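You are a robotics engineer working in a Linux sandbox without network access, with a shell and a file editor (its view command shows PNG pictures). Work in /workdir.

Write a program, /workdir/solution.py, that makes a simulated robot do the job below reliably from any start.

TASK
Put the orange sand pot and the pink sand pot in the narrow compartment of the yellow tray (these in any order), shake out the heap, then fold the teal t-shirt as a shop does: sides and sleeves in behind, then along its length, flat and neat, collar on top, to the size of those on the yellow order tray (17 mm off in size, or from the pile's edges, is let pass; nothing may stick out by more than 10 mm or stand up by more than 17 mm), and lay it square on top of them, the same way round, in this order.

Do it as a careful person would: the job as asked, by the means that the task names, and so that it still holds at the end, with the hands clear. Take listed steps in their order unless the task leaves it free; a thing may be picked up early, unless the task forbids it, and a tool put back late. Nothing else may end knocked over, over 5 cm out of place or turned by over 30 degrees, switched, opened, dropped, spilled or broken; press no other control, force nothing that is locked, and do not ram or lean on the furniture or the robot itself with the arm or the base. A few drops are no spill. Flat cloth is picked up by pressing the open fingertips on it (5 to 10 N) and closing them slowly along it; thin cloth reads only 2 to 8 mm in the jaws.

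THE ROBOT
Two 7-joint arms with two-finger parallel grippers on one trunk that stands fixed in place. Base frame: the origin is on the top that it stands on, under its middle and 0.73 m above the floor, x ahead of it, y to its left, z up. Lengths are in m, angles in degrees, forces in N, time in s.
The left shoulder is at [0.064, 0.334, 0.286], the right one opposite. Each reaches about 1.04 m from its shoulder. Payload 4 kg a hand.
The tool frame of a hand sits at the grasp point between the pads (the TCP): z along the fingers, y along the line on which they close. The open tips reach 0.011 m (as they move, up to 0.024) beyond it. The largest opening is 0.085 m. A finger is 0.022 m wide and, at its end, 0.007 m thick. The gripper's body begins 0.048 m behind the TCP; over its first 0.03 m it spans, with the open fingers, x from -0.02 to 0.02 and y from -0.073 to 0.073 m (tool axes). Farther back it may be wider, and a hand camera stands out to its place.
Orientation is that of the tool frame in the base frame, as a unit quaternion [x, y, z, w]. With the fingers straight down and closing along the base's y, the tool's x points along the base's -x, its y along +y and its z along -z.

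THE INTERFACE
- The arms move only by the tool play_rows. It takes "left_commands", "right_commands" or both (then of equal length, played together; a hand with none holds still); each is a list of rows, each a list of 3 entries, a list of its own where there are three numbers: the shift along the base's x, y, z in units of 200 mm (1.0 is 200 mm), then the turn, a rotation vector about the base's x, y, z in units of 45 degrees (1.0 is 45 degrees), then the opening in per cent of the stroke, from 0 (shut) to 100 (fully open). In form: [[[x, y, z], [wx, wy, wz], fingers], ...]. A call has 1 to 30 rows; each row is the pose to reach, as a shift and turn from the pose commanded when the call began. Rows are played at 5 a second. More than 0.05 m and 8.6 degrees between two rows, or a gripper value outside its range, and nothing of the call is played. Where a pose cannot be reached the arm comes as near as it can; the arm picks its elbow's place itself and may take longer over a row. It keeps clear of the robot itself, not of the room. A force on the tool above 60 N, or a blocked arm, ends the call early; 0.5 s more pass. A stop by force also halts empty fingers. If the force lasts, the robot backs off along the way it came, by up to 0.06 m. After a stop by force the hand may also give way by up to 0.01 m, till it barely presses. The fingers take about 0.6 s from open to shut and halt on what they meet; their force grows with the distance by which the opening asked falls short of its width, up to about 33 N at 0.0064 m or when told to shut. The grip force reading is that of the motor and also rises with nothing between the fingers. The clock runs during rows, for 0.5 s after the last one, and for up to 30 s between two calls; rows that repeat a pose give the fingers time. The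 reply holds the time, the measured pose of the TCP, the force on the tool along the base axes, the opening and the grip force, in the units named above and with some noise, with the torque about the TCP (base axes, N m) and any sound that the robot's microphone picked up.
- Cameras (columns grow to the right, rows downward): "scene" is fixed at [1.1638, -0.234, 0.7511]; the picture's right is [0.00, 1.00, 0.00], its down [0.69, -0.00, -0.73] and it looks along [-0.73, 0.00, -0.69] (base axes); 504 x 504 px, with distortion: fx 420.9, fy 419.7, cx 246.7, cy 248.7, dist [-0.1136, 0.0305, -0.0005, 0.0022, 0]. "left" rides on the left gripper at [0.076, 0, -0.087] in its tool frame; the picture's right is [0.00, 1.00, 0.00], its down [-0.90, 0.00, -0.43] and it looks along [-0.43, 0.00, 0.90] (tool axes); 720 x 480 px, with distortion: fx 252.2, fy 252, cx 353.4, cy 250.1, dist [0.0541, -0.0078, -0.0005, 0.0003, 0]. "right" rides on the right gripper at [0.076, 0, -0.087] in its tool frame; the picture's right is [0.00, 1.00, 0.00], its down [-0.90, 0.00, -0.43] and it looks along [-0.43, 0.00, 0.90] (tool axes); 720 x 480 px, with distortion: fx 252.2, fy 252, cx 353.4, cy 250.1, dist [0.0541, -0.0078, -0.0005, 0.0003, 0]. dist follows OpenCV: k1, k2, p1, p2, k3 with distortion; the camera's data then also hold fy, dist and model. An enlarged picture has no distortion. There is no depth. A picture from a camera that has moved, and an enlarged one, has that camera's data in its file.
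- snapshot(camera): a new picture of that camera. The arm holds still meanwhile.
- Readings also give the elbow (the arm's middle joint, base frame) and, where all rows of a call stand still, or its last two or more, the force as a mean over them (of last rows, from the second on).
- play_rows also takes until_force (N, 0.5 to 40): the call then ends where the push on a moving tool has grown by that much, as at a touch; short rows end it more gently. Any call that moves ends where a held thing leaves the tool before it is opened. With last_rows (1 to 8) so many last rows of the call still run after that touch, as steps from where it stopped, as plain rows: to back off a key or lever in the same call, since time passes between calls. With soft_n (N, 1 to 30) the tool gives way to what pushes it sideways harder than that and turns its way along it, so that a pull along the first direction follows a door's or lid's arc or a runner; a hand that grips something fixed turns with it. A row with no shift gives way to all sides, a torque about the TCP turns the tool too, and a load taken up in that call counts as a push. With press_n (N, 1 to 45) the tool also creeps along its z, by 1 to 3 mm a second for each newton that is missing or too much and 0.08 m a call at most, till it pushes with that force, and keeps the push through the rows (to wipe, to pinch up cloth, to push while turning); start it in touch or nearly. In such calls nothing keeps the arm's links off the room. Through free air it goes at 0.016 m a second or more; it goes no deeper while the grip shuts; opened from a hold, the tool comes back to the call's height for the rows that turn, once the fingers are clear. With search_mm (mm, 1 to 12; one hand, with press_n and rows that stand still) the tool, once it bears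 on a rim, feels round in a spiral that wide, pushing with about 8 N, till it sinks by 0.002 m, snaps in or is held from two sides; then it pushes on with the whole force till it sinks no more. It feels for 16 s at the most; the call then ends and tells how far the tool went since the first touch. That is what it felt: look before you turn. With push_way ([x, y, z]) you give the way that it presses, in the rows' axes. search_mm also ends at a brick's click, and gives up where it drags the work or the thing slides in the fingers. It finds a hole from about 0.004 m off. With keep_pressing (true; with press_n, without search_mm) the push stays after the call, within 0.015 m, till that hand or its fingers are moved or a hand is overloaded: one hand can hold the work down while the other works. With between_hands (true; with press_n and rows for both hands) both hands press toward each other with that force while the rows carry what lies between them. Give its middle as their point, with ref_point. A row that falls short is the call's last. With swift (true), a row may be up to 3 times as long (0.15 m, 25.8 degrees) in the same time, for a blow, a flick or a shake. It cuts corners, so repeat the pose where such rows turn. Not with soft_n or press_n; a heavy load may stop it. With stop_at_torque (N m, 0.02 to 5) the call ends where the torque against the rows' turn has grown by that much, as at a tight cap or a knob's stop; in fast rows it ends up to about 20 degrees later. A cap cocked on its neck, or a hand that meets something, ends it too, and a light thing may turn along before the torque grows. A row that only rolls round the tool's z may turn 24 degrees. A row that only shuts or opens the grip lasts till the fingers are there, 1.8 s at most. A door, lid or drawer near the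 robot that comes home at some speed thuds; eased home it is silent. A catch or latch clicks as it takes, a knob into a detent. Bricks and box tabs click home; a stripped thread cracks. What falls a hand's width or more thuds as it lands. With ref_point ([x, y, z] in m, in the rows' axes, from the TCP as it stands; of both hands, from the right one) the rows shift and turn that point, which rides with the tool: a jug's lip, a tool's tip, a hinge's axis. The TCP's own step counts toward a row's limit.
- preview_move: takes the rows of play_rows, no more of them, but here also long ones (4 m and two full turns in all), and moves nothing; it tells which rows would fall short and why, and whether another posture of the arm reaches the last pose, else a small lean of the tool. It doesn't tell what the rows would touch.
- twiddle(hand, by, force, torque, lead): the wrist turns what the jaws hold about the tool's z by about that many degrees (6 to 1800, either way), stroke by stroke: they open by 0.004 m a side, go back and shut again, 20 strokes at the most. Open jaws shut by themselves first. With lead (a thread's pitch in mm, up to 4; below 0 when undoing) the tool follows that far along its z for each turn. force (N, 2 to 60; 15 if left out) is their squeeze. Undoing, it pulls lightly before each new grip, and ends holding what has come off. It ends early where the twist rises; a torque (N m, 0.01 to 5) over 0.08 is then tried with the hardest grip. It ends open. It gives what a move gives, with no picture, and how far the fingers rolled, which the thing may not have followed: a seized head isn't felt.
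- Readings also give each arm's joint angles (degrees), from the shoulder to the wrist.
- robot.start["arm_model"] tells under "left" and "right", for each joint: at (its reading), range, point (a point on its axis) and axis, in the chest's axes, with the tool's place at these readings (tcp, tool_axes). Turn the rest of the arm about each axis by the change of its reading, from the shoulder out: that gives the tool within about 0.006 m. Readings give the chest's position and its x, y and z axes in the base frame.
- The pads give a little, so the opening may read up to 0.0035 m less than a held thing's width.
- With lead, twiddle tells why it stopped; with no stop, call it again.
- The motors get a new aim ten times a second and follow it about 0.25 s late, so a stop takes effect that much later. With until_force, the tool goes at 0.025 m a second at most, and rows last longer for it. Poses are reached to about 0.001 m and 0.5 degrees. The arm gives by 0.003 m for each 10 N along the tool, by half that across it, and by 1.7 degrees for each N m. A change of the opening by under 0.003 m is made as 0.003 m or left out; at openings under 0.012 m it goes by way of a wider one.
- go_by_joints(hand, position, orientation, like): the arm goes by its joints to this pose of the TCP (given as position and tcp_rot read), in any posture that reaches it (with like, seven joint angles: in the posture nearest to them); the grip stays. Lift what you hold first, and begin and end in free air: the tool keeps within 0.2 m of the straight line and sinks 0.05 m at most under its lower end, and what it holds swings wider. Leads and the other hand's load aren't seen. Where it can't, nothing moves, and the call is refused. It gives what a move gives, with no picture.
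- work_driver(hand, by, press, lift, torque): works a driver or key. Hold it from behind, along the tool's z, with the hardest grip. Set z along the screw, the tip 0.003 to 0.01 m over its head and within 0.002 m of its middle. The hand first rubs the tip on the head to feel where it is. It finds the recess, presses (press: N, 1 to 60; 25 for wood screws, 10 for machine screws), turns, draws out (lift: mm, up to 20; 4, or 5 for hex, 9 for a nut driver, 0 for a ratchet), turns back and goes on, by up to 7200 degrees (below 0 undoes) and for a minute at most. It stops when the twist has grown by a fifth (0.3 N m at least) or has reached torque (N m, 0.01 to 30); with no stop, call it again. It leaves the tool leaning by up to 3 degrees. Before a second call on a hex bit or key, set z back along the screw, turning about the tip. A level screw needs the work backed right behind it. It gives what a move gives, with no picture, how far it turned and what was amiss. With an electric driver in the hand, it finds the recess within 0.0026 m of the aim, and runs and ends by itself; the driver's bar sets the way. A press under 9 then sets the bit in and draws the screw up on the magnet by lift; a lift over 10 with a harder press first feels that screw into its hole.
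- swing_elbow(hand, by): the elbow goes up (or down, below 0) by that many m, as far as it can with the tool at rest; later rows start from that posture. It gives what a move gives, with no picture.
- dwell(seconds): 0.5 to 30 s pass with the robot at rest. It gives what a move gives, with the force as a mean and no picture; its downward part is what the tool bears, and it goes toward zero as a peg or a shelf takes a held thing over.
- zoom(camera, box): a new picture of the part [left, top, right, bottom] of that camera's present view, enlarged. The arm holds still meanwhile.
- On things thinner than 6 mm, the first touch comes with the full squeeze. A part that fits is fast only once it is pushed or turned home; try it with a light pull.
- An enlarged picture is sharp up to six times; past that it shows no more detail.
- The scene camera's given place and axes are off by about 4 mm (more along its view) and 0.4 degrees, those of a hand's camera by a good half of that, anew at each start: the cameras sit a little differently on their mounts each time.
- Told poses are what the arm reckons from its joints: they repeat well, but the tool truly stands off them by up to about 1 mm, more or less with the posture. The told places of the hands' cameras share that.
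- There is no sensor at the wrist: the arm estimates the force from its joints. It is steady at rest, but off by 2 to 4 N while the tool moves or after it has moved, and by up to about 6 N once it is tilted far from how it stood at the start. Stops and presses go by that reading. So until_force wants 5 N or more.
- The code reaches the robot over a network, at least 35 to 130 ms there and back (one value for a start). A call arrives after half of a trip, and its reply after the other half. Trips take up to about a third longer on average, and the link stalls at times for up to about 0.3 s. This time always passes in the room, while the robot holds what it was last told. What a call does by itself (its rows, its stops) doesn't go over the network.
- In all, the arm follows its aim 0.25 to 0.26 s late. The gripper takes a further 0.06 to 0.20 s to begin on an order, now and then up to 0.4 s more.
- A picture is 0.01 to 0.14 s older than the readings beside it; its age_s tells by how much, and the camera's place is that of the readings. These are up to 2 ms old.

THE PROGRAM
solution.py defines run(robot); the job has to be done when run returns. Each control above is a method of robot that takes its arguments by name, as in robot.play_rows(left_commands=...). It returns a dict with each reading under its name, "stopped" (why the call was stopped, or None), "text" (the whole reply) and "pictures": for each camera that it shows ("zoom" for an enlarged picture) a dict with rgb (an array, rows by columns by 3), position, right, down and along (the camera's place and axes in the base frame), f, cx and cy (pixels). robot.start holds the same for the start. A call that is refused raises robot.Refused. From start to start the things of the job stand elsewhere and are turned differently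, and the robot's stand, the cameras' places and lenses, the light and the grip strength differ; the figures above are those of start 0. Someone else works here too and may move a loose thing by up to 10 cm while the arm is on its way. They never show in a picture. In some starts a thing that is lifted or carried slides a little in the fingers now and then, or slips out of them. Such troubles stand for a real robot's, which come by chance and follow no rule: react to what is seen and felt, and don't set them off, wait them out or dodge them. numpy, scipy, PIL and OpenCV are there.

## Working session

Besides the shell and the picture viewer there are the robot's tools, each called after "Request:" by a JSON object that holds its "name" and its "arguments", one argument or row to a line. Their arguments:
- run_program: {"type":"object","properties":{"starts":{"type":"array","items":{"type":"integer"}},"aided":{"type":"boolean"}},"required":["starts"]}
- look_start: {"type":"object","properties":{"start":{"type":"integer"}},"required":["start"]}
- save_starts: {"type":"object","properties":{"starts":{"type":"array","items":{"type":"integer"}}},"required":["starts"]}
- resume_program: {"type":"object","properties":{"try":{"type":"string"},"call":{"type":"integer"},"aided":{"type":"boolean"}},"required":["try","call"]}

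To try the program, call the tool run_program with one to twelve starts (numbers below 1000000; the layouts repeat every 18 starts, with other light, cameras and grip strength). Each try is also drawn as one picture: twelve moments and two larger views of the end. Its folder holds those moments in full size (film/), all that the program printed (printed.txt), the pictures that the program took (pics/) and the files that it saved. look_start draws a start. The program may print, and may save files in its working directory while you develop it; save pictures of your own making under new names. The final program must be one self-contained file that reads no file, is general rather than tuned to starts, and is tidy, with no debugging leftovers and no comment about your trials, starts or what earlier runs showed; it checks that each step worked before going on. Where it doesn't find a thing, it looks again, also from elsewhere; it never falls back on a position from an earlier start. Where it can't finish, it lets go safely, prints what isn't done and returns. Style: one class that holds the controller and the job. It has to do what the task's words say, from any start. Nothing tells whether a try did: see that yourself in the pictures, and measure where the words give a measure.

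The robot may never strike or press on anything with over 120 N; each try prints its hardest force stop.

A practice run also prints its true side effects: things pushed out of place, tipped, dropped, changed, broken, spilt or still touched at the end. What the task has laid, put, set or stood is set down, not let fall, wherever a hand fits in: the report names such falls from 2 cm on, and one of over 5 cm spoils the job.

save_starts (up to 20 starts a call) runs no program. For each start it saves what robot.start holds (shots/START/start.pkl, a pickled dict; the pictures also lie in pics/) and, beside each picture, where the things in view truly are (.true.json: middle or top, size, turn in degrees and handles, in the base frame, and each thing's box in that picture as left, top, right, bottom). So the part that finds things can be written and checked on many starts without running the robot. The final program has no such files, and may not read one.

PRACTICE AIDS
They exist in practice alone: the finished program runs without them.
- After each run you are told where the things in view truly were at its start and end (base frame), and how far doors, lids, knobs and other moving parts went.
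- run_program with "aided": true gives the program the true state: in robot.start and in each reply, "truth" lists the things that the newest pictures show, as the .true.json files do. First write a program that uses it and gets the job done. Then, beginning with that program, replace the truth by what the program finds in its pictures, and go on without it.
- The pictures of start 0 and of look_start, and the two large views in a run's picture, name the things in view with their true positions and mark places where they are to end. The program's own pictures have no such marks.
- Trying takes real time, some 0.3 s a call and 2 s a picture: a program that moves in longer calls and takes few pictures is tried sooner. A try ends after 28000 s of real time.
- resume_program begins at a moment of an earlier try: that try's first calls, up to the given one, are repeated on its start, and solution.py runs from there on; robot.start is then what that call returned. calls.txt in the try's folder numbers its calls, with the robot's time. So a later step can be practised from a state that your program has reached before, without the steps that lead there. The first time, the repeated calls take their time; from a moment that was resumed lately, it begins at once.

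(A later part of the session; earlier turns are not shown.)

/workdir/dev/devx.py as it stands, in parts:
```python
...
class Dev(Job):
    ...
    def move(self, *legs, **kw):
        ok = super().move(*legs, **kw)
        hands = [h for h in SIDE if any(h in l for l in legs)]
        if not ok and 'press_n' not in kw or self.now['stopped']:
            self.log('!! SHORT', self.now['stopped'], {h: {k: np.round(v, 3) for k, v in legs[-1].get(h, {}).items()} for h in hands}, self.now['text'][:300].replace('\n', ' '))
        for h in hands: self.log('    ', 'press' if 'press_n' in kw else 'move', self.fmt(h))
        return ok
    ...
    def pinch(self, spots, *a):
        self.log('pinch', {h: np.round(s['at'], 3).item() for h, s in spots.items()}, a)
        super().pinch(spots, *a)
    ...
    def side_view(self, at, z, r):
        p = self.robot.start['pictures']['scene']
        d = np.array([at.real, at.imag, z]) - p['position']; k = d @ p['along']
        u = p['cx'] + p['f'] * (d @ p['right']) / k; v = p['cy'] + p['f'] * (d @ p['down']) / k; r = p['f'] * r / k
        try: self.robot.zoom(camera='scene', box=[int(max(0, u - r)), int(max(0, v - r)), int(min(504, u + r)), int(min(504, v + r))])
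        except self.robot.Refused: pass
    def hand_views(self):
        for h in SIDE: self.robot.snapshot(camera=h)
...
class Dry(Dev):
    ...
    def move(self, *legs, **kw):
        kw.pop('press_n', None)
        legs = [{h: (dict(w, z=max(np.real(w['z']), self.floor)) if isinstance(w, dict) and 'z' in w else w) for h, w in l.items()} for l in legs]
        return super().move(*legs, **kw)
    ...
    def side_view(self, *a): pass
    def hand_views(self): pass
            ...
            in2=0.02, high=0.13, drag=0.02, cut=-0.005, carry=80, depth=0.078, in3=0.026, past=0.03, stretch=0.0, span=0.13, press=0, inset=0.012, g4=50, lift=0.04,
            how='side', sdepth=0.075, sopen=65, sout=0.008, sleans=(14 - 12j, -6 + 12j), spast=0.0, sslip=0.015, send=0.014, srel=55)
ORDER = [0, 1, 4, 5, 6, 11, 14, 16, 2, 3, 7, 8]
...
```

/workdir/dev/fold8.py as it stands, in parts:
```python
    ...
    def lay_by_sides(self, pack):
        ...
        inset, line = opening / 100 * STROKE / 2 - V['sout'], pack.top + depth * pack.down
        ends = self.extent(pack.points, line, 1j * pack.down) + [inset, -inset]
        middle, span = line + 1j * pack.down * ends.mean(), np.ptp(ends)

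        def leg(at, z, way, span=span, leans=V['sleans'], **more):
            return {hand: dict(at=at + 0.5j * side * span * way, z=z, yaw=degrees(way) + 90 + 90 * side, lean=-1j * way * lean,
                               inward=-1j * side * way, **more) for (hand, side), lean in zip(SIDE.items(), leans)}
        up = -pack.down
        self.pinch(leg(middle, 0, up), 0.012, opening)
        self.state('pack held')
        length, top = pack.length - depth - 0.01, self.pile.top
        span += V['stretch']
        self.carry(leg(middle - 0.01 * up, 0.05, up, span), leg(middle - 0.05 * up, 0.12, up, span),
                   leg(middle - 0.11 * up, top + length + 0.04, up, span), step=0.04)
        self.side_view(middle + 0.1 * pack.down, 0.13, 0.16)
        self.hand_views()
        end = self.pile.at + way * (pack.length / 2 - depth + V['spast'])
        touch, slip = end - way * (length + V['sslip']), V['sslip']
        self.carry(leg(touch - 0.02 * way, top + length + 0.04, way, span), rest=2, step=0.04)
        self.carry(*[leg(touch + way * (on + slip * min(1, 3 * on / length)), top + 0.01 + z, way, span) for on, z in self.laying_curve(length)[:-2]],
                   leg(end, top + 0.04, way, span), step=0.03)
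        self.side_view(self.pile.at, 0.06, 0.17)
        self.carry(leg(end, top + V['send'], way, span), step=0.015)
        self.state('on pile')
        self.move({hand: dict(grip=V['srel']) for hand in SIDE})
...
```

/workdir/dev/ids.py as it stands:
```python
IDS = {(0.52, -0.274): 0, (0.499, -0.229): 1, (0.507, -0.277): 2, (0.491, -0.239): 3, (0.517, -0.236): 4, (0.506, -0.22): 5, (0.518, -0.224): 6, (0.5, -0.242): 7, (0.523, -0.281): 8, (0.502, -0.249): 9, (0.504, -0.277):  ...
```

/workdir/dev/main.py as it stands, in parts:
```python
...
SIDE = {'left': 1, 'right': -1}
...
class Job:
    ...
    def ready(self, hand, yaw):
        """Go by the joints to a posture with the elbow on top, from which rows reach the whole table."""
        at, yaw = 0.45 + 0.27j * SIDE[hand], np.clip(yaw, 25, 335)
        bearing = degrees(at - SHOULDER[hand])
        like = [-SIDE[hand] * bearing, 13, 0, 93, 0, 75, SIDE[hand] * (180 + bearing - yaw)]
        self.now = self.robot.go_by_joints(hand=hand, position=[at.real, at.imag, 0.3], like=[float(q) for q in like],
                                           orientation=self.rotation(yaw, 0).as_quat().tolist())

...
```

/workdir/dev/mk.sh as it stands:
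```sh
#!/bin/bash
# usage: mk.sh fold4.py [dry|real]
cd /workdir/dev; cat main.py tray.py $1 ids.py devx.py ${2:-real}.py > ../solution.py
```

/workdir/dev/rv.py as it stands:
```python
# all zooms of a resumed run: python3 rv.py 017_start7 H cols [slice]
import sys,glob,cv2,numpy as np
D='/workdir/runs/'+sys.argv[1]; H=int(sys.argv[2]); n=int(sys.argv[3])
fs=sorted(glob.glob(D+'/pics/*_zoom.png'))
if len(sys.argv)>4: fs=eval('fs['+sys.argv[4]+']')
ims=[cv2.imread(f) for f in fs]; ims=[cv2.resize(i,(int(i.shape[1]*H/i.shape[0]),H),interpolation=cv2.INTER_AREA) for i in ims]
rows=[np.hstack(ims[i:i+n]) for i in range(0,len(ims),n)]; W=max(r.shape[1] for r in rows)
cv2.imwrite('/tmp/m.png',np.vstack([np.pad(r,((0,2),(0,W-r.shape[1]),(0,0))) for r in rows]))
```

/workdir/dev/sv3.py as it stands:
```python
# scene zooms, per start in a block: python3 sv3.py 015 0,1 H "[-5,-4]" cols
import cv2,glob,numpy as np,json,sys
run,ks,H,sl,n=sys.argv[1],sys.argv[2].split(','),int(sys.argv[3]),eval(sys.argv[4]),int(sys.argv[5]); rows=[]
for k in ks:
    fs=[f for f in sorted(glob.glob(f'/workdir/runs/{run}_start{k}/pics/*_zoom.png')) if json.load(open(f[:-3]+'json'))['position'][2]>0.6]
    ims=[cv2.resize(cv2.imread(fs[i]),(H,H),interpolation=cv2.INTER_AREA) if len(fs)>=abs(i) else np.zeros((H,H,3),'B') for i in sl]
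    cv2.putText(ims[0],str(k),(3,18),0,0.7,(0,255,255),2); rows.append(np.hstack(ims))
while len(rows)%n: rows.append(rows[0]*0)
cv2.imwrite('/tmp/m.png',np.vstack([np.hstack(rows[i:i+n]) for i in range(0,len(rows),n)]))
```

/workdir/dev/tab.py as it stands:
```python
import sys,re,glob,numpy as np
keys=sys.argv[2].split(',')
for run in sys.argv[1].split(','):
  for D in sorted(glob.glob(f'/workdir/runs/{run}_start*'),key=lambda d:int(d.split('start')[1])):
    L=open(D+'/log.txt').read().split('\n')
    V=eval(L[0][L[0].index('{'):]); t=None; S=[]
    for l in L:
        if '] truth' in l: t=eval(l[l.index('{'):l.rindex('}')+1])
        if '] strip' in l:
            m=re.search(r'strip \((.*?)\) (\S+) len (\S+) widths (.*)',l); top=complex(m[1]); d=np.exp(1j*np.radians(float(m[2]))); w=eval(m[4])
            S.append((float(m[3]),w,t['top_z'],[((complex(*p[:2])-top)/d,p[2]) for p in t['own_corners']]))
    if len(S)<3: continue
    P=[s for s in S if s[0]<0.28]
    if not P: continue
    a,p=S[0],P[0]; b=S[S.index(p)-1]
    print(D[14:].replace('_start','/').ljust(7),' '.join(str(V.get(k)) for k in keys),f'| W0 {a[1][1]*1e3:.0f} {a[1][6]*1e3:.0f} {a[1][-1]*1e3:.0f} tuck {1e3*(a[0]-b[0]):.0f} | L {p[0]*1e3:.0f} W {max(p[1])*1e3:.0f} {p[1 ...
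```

```bash
cd /workdir/dev; cut -c1-220 ../runs/022_start7/log.txt | grep -v "move" | tail -14; python3 rv.py 022_start7 400 3 -7:; ls ../runs/022_start7/pics | tail -22
```

```text
[292.2 5s] strip (0.392-0.043j) -90.2 len 0.22 widths [0.19, 0.19, 0.188, 0.182, 0.178, 0.174]
[292.2 5s] pinch {'left': (0.317-0.118j), 'right': (0.467-0.118j)} (0.012, 65)
[308.5 38s]      press l (0.319,-0.120,0.0070) yaw 270 lean (14,-12) gap 0.0556 F [1.1, 1.3, -1.5] q [74, 41, 13, 112, -3, 11, -152] el [0.15, 0.06, 0.6]
[308.5 38s]      press r (0.467,-0.116,0.0087) yaw 90 lean (-6,12) gap 0.0552 F [-1.1, -0.8, 0.5] q [14, 44, -6, 102, -15, 37, -97] el [0.34, -0.26, 0.59]
[310.3 62s]      press l (0.322,-0.122,0.0055) yaw 270 lean (14,-12) gap 0.0032 F [0.7, 3.1, 7.6] q [74, 42, 13, 112, -4, 10, -152] el [0.14, 0.06, 0.6]
[310.3 62s]      press r (0.465,-0.115,0.0088) yaw 90 lean (-6,12) gap 0.0052 F [-3.2, 0.1, 7.9] q [14, 43, -6, 102, -15, 37, -97] el [0.34, -0.26, 0.59]
[310.3 62s]   pack held l (0.322,-0.122,0.0055) yaw 270 lean (14,-12) gap 0.0032 F [0.7, 3.1, 7.6] q [74, 42, 13, 112, -4, 10, -152] el [0.14, 0.06, 0.6]
[310.3 62s]   pack held r (0.465,-0.115,0.0088) yaw 90 lean (-6,12) gap 0.0052 F [-3.2, 0.1, 7.9] q [14, 43, -6, 102, -15, 37, -97] el [0.34, -0.26, 0.59]
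[318.8 145s]   on pile l (0.609,-0.095,0.0601) yaw 272 lean (14,-12) gap 0.0032 F [4.3, -0.2, 0.6] q [42, 51, 10, 73, -13, 38, -120] el [0.31, 0.11, 0.55]
[318.8 145s]   on pile r (0.760,-0.088,0.0620) yaw 92 lean (2,15) gap 0.0052 F [-4.9, -0.3, 1.2] q [12, 70, 0, 29, -14, 76, -98] el [0.45, -0.25, 0.43]
[328.1 174s] truth {'own_corners': [[0.64, -0.172, 0.058], [0.731, -0.12, 0.058], [0.691, -0.196, 0.065], [0.597, -0.177, 0.006]], 'neck': [0.707, -0.029, 0.047], 'lies_open': 0.33, 'top_z': 0.091} 0.058
[330.8 178s] truth {'own_corners': [[0.64, -0.172, 0.058], [0.731, -0.12, 0.058], [0.691, -0.196, 0.065], [0.597, -0.177, 0.006]], 'neck': [0.707, -0.029, 0.047], 'lies_open': 0.33, 'top_z': 0.091} 0.058
[330.8 178s] laid {'name': 'teal t-shirt', 'centre': [0.704, -0.164, 0.058], 'corners': [[0.827, -0.219, 0.044], [0.74, -0.009, 0.046], [0.578, -0.081, 0.052], [0.627, -0.278, 0.04]], 'top_z': 0.091, 'own_corners': [[0.6
[330.8 179s] done
168_right.json
168_right.png
169_scene.json
169_scene.png
173_zoom.json
173_zoom.png
182_zoom.json
182_zoom.png
183_left.json
183_left.png
184_right.json
184_right.png
187_zoom.json
187_zoom.png
192_zoom.json
192_zoom.png
195_zoom.json
195_zoom.png
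198_zoom.json
198_zoom.png
199_zoom.json
199_zoom.png
```

View /tmp/m.png

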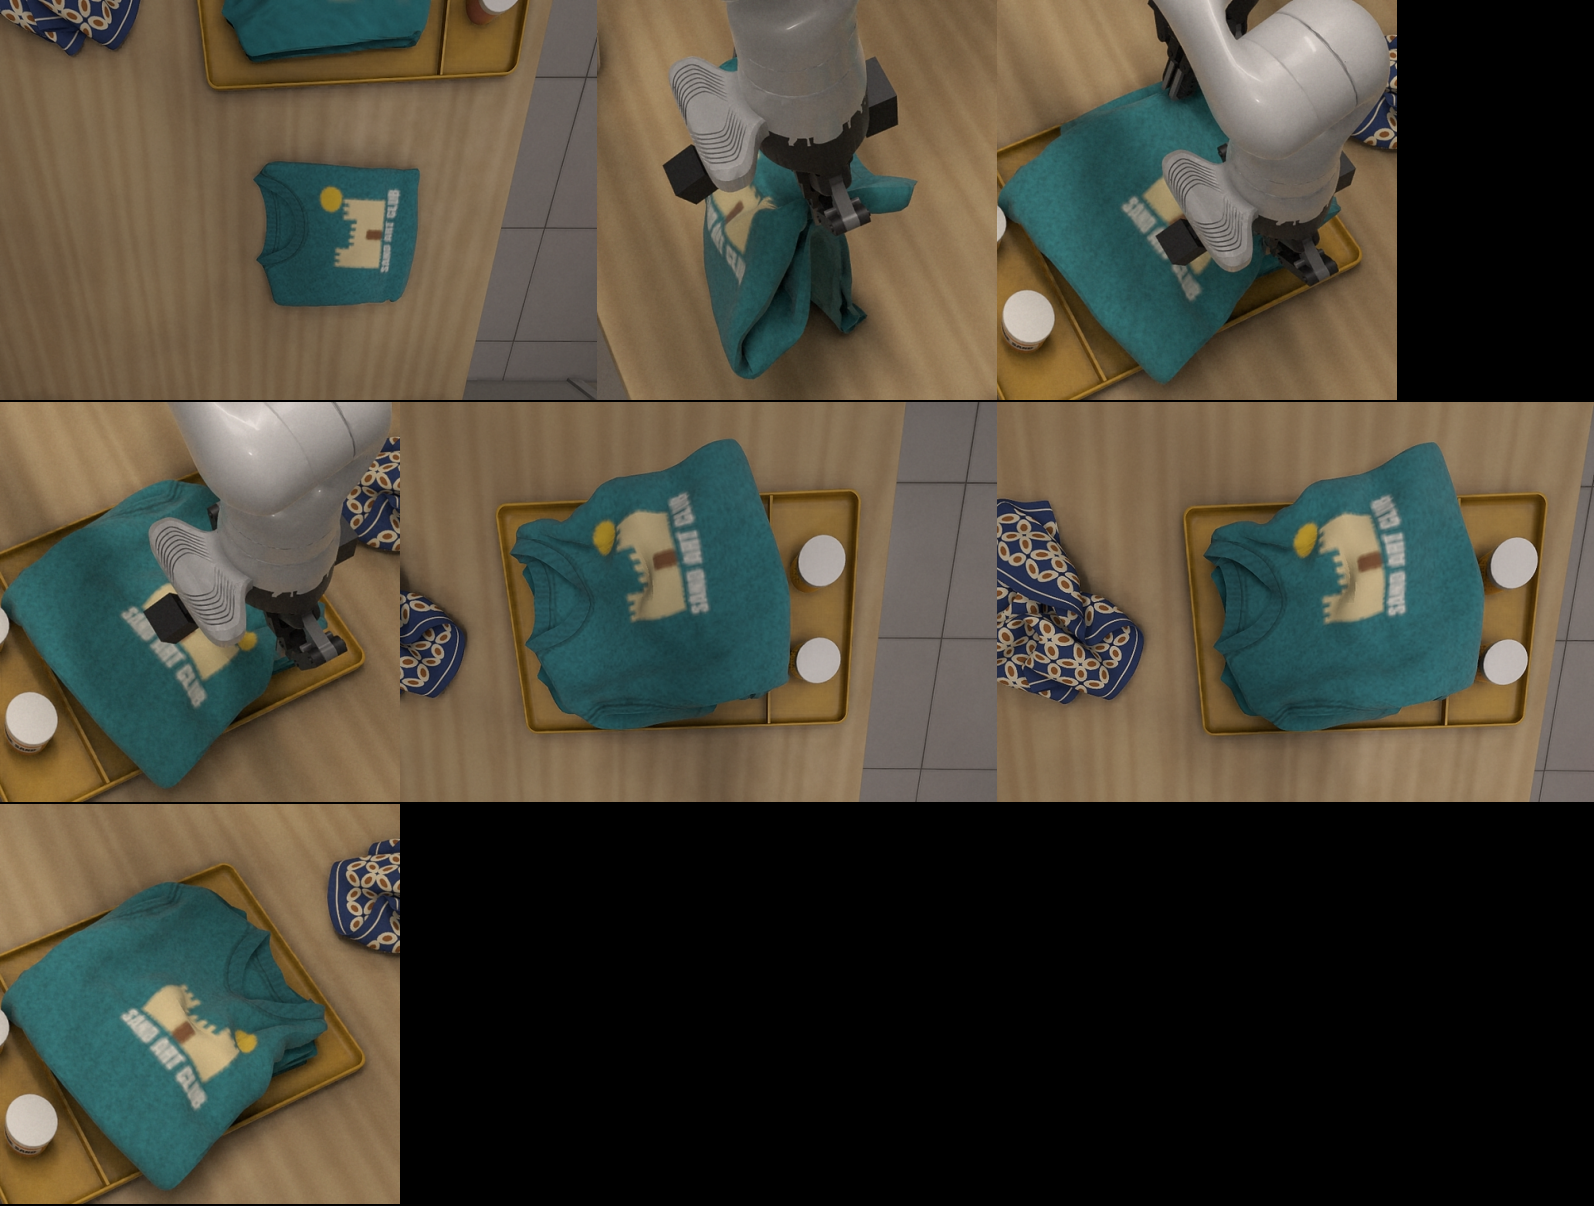

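```bash
cd /workdir/dev; python3 - <<'E'
s=open('fold8.py').read()
s=s.replace("""        self.pinch(leg(middle, 0, up), 0.012, opening)
""","""        for hand in SIDE:
            self.ready(hand, 180 + 90 * SIDE[hand])
        self.move(leg(middle, 0.12, up, grip=opening))
        self.move(leg(middle, 0.016, up))
        self.move({hand: {} for hand in SIDE}, rest=2, press_n=7)
        self.side_view(middle, 0.02, 0.14)
        span -= V['scoop'] * 2
        legs = leg(middle, 0, up, span, grip=0)
        for hand in SIDE:
            del legs[hand]['z']
        self.move(legs, step=0.003, press_n=7)
        self.move({hand: dict(grip=0) for hand in SIDE}, press_n=7)
        self.side_view(middle, 0.02, 0.14)
""")
s=s.replace("        self.hand_views()\n","")
open('fold8.py','w').write(s)
d=open('devx.py').read()
d=d.replace("sopen=65, sout=0.008,","sopen=75, sout=0.016, scoop=0.026,").replace("sdepth=0.075","sdepth=0.085")
open('devx.py','w').write(d)
E
./mk.sh fold8.py res
```

```text
(no output)
```

Request:
{"name": "resume_program", "arguments": {
  "try": "016_start7",
  "call": 133,
  "aided": true
}}

```text
start 7: the program ran to its end; ended at 331 s after 32 calls; force stops 0; side effects: none; picture: runs/023_start7/film.png
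truly, at the start (base frame, m): orange sand pot middle [0.5, -0.242, 0.022], turned 15.0 degrees; narrow compartment of the yellow tray top [0.692, -0.302, 0.004], turned 2.0 degrees; pink sand pot middle [0.51, -0.123, 0.022], turned 4.0 degrees; teal t-shirt middle [0.253, -0.165, 0.032], its own corners (two of the hem, then the upper outer ends) [[0.249, -0.086, 0.001], [0.258, -0.158, 0.001], [0.155, -0.214, 0.001], [0.33, -0.11, 0.001]], the middle of its top edge [0.231, -0.249, 0.005], 20% lying open; folded teal t-shirt middle [0.685, -0.124, 0.035], turned 3.0 degrees; folded teal t-shirt middle [0.684, -0.126, 0.014], turned 2.0 degrees
truly, at the end (base frame, m): orange sand pot middle [0.736, -0.299, 0.026], turned 14.0 degrees; narrow compartment of the yellow tray top [0.692, -0.302, 0.004], turned 2.0 degrees; pink sand pot middle [0.646, -0.304, 0.026], turned 3.0 degrees; teal t-shirt middle [0.672, -0.167, 0.056], its own corners (two of the hem, then the upper outer ends) [[0.62, -0.089, 0.061], [0.59, -0.251, 0.037], [0.633, -0.099, 0.067], [0.653, -0.116, 0.046]], the middle of its top edge [0.702, -0.023, 0.047], 30% lying open; folded teal t-shirt middle [0.685, -0.124, 0.035], turned 3.0 degrees; folded teal t-shirt middle [0.684, -0.126, 0.014], turned 2.0 degrees; yellow order tray middle [0.686, -0.167, 0.008], turned 2.0 degrees; batik mat middle [0.692, 0.179, 0.023], its own corners [[0.651, 0.261, 0.001], [0.79, 0.179, 0.002], [0.739, 0.233, 0.026], [0.625, 0.121, 0.001]], 22% lying open
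done
```

```bash
cd /workdir/dev; cut -c1-220 ../runs/023_start7/log.txt | grep -v "move" | tail -9; python3 rv.py 023_start7 400 4 -8:
```

```text
[310.7 71s]      press r (0.446,-0.126,0.0094) yaw 90 lean (-6,12) gap 0.0076 F [2.2, 1.5, 7.7] q [13, 42, -7, 108, -16, 34, -94] el [0.33, -0.27, 0.6]
[310.7 73s]   pack held l (0.339,-0.129,0.0108) yaw 270 lean (14,-13) gap 0.0056 F [-1.8, 1.5, 7.5] q [70, 42, 10, 109, -1, 12, -152] el [0.16, 0.07, 0.6]
[310.7 73s]   pack held r (0.446,-0.126,0.0094) yaw 90 lean (-6,12) gap 0.0076 F [2.2, 1.5, 7.7] q [13, 42, -7, 108, -16, 34, -94] el [0.33, -0.27, 0.6]
[319.9 176s]   on pile l (0.633,-0.103,0.0606) yaw 272 lean (15,-11) gap 0.0052 F [1.8, -0.9, 2.5] q [41, 54, 8, 66, -10, 42, -123] el [0.32, 0.11, 0.53]
[319.9 176s]   on pile r (0.737,-0.100,0.0594) yaw 92 lean (-2,13) gap 0.0072 F [-1.5, -1.0, 0.7] q [12, 70, 0, 29, -14, 81, -98] el [0.45, -0.25, 0.43]
[329.2 212s] truth {'own_corners': [[0.62, -0.089, 0.061], [0.59, -0.251, 0.037], [0.633, -0.099, 0.067], [0.653, -0.116, 0.046]], 'neck': [0.702, -0.023, 0.047], 'lies_open': 0.3, 'top_z': 0.092} 0.056
[331.2 215s] truth {'own_corners': [[0.62, -0.089, 0.061], [0.59, -0.251, 0.037], [0.633, -0.099, 0.067], [0.653, -0.116, 0.046]], 'neck': [0.702, -0.023, 0.047], 'lies_open': 0.3, 'top_z': 0.092} 0.056
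[331.2 215s] laid {'name': 'teal t-shirt', 'centre': [0.672, -0.167, 0.056], 'corners': [[0.78, -0.03, 0.054], [0.602, -0.041, 0.07], [0.568, -0.26, 0.026], [0.715, -0.275, 0.044]], 'top_z': 0.092, 'own_corners': [[0.62,
[331.2 216s] done
```

View /tmp/m.png

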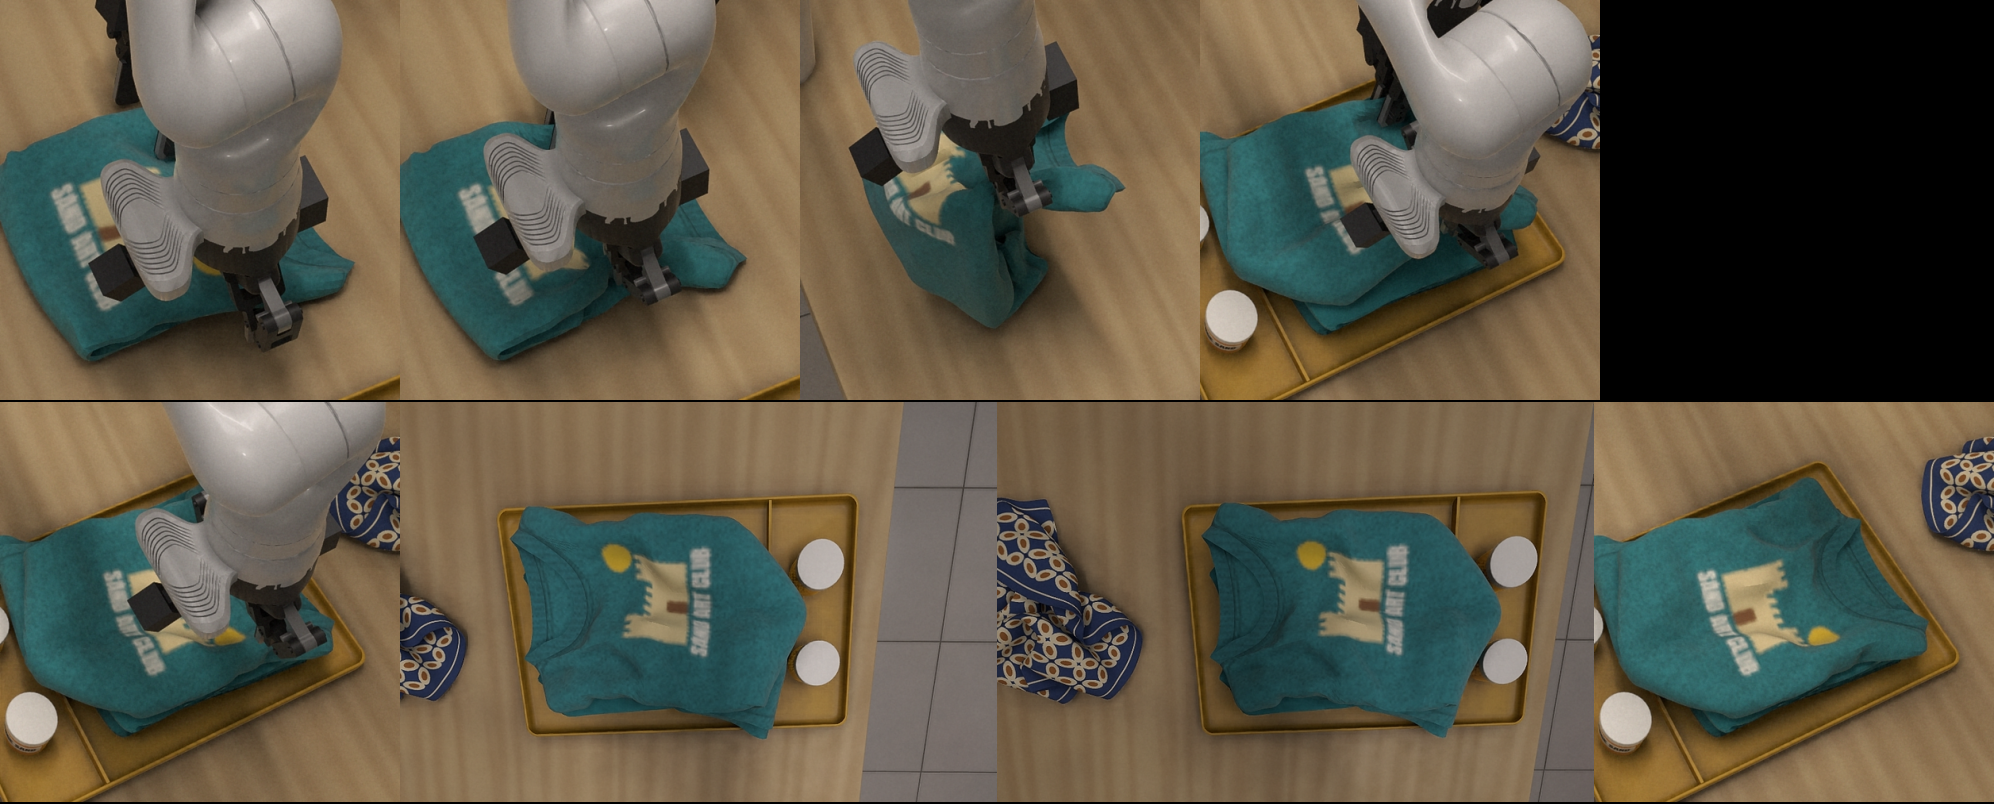

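```bash
cd /workdir/dev; python3 sv3.py 016 0,1,4,5,6,11,14,16,2,3,7,8 480 "[2]" 4
```

```text
(no output)
```

View /tmp/m.png

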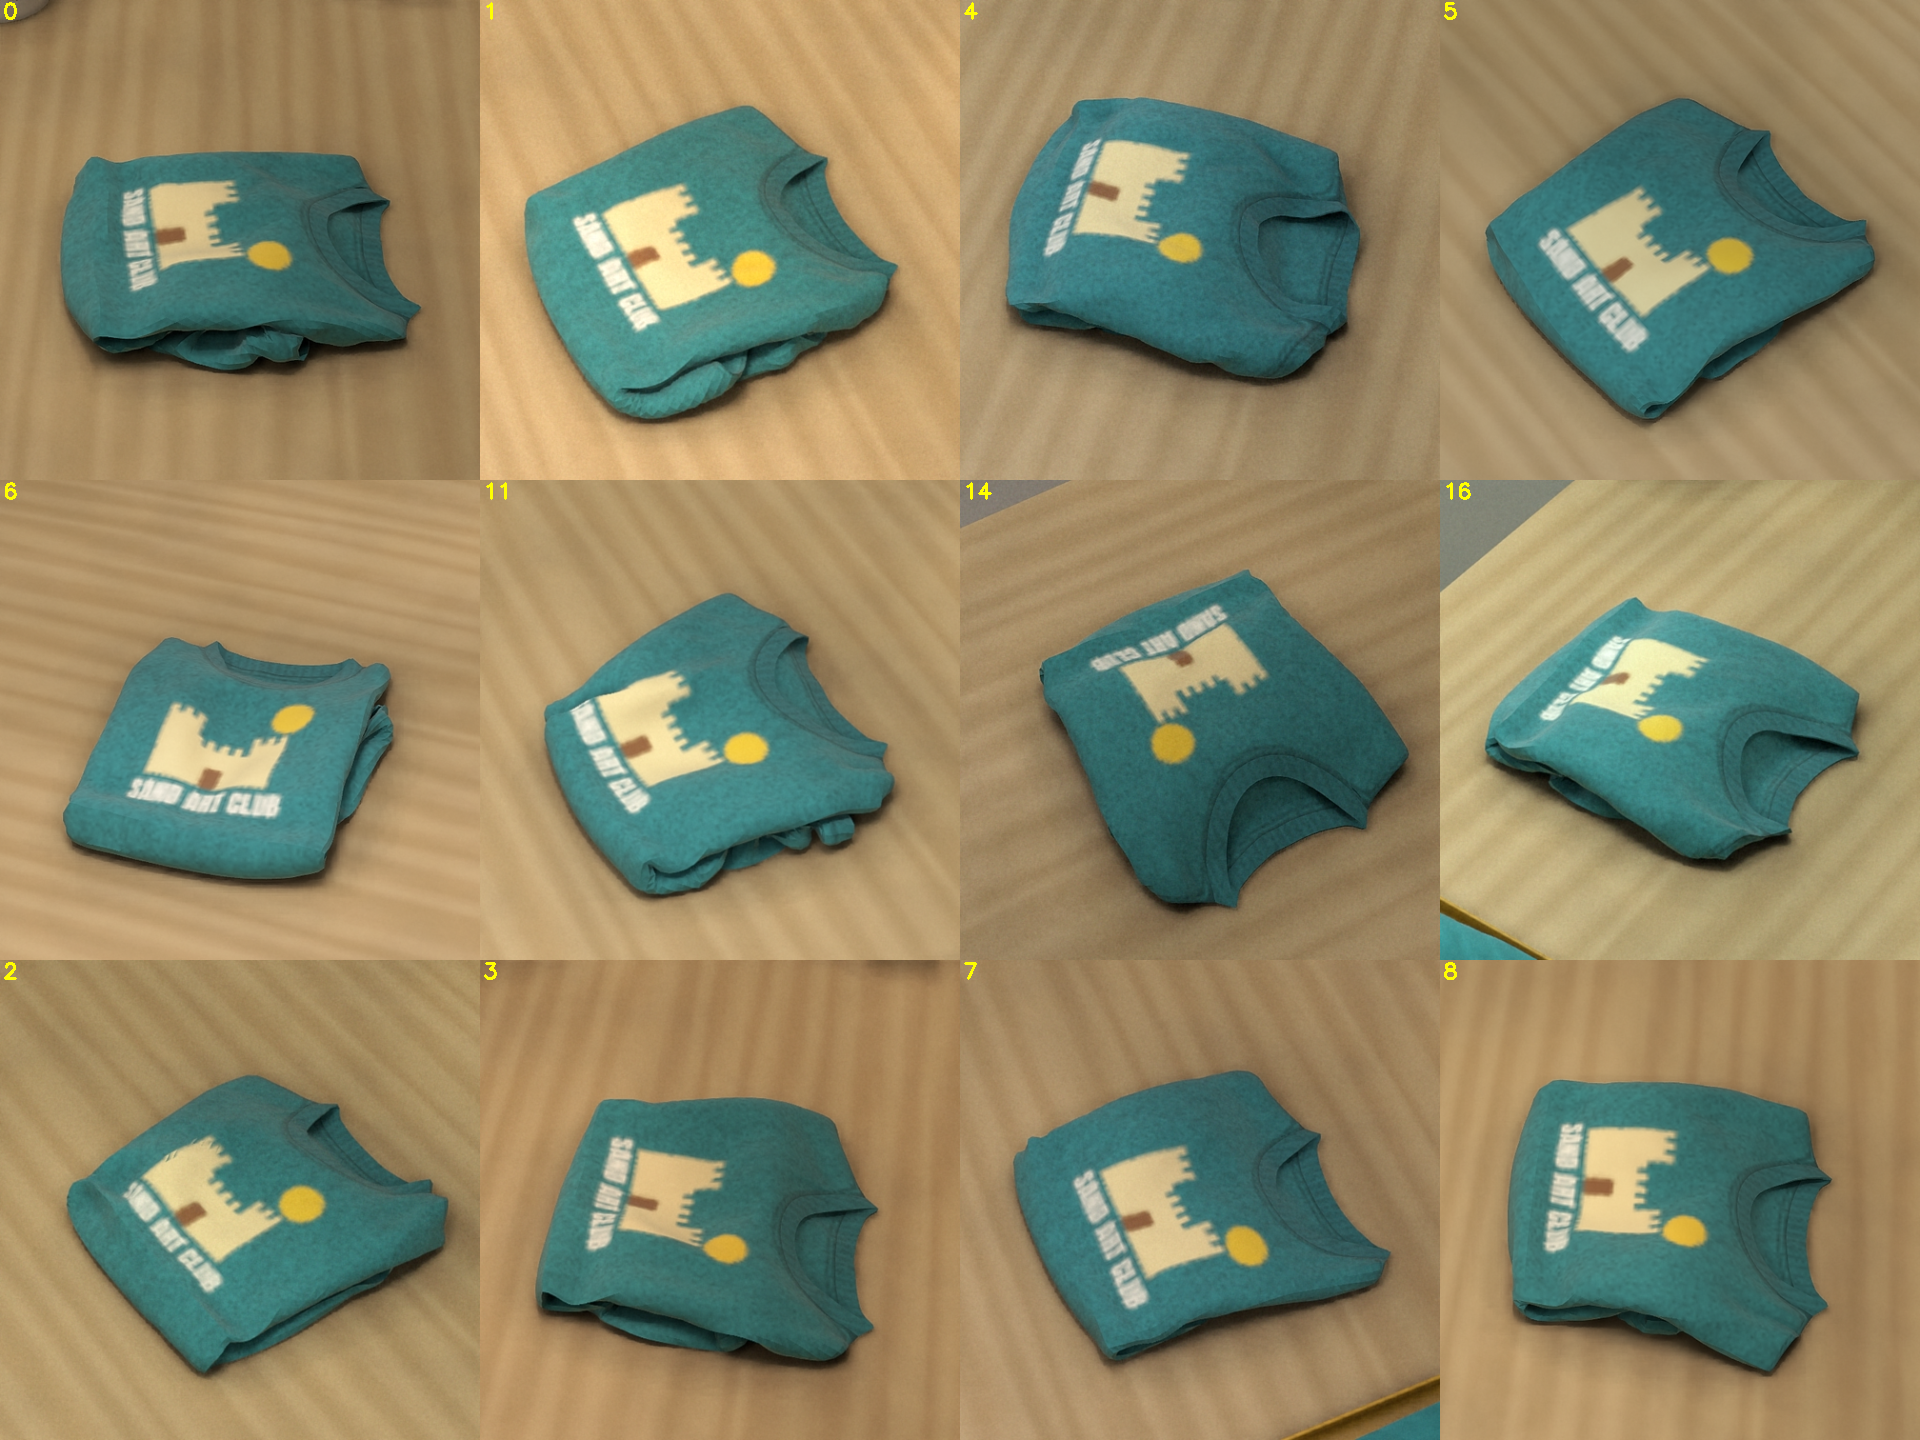

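```bash
cd /workdir/dev; python3 tab.py 019 zd,zg,in2,unpinch; sed -n '/def fold_length/,/def over_pile/p' fold7.py; python3 sv3.py 019 0,1,4,5,6,11,14,16,2,3,7,8 320 "[1,2,3]" 2
```

```text
019/0   0.068 70 0.04 False | W0 174 180 172 tuck 73 | L 206 W 198 188 top 53 | (18,-60,8) (2,62,16) (94,-40,17) (69,35,9)
019/1   0.062 52 0.042 True | W0 166 174 152 tuck 56 | L 212 W 187 185 top 40 | (30,-47,2) (34,63,1) (83,-54,24) (106,53,11)
019/2   0.078 58 0.034 False | W0 160 148 154 tuck 69 | L 194 W 177 167 top 52 | (6,-68,10) (0,36,4) (94,-25,23) (85,35,9)
019/3   0.068 70 0.04 True | W0 172 172 172 tuck 81 | L 201 W 203 203 top 51 | (18,-44,7) (20,43,4) (93,-50,26) (90,42,9)
019/4   0.078 58 0.034 False | W0 166 168 176 tuck 77 | L 203 W 195 192 top 49 | (8,-61,12) (10,53,14) (79,-56,28) (116,16,5)
019/5   0.068 70 0.04 True | W0 174 174 180 tuck 82 | L 217 W 223 203 top 64 | (19,-99,5) (24,61,8) (80,-25,9) (113,60,10)
019/6   0.062 52 0.042 False | W0 174 176 154 tuck 69 | L 206 W 199 199 top 47 | (13,-63,8) (5,26,12) (76,-36,18) (110,15,10)
019/7   0.062 52 0.042 False | W0 170 172 172 tuck 70 | L 206 W 207 207 top 46 | (3,-80,9) (-2,36,11) (117,-14,26) (107,23,8)
019/8   0.078 58 0.034 True | W0 168 168 174 tuck 74 | L 217 W 201 186 top 57 | (16,-55,11) (14,47,14) (113,-28,23) (111,58,10)
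019/11  0.078 58 0.034 True | W0 172 164 176 tuck 77 | L 209 W 227 227 top 50 | (18,-95,2) (3,43,8) (108,-30,17) (127,51,9)
019/14  0.068 70 0.04 False | W0 168 172 170 tuck 81 | L 206 W 191 191 top 53 | (5,-42,9) (7,37,18) (94,-36,19) (99,40,10)
019/16  0.062 52 0.042 True | W0 164 162 158 tuck 78 | L 216 W 187 185 top 63 | (28,-32,6) (20,26,10) (112,-51,33) (122,20,8)
    def fold_length(self, strip):
        """Turn the strip over its tucked hem by the shoulders, and lay the upper half back on the lower."""
        depth, opening, length = self.V['zd'], self.V['zg'], self.pile.size.real + self.V['long']
        ridge = opening / 100 * STROKE / 2
        leg = self.pinch_across(strip, depth, self.V['in2'], opening, 'left', (17, 4))
        pivot = strip.length - depth
        rise, top = pivot - ridge, length - depth - ridge + 0.008
        end = 2 * (strip.length - length) + ridge - 0.004
        low = top + self.V['zdip']
        curve = self.laying_curve(rise)
        lead = pivot + np.interp(-low, [-z for on, z in curve], [on for on, z in curve]) - self.V['slack']
        self.carry(leg(0.05, 0.06), leg(0.16 + self.V['peel'], 0.16), leg(pivot + self.V['peel'], rise - self.V['under']), step=0.04)
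        self.side_view(self.middle + pivot * strip.down, 0.14, 0.22)
        self.carry(*[leg(pivot + on - self.V['slack'], z) for on, z in curve[2:] if z > low + 0.02], leg(lead, low), step=0.04)
        self.side_view(self.middle + 0.4 * strip.down, 0.08, 0.2)
        tilt = self.V['ztilt']
        self.carry(*[leg(end + top - on, z + 0.015, tilt * on / top) for on, z in self.laying_curve(top)[:-1]], leg(end, self.V['zend'], tilt), step=0.035)
        self.state('folded')
        if self.V['unpinch']:
            self.move(leg(end, 0.012, 5))
            self.move({hand: dict(spot, grip=opening + 10) for hand, spot in leg(end - ridge - 0.004, 0.001, 5).items()}, step=0.006)
            self.withdraw(*SIDE)
        else:
            self.release(*SIDE, opening=opening)

    def over_pile(self, at, span, z, left=19 - 12j, right=3 + 12j, **more):
```

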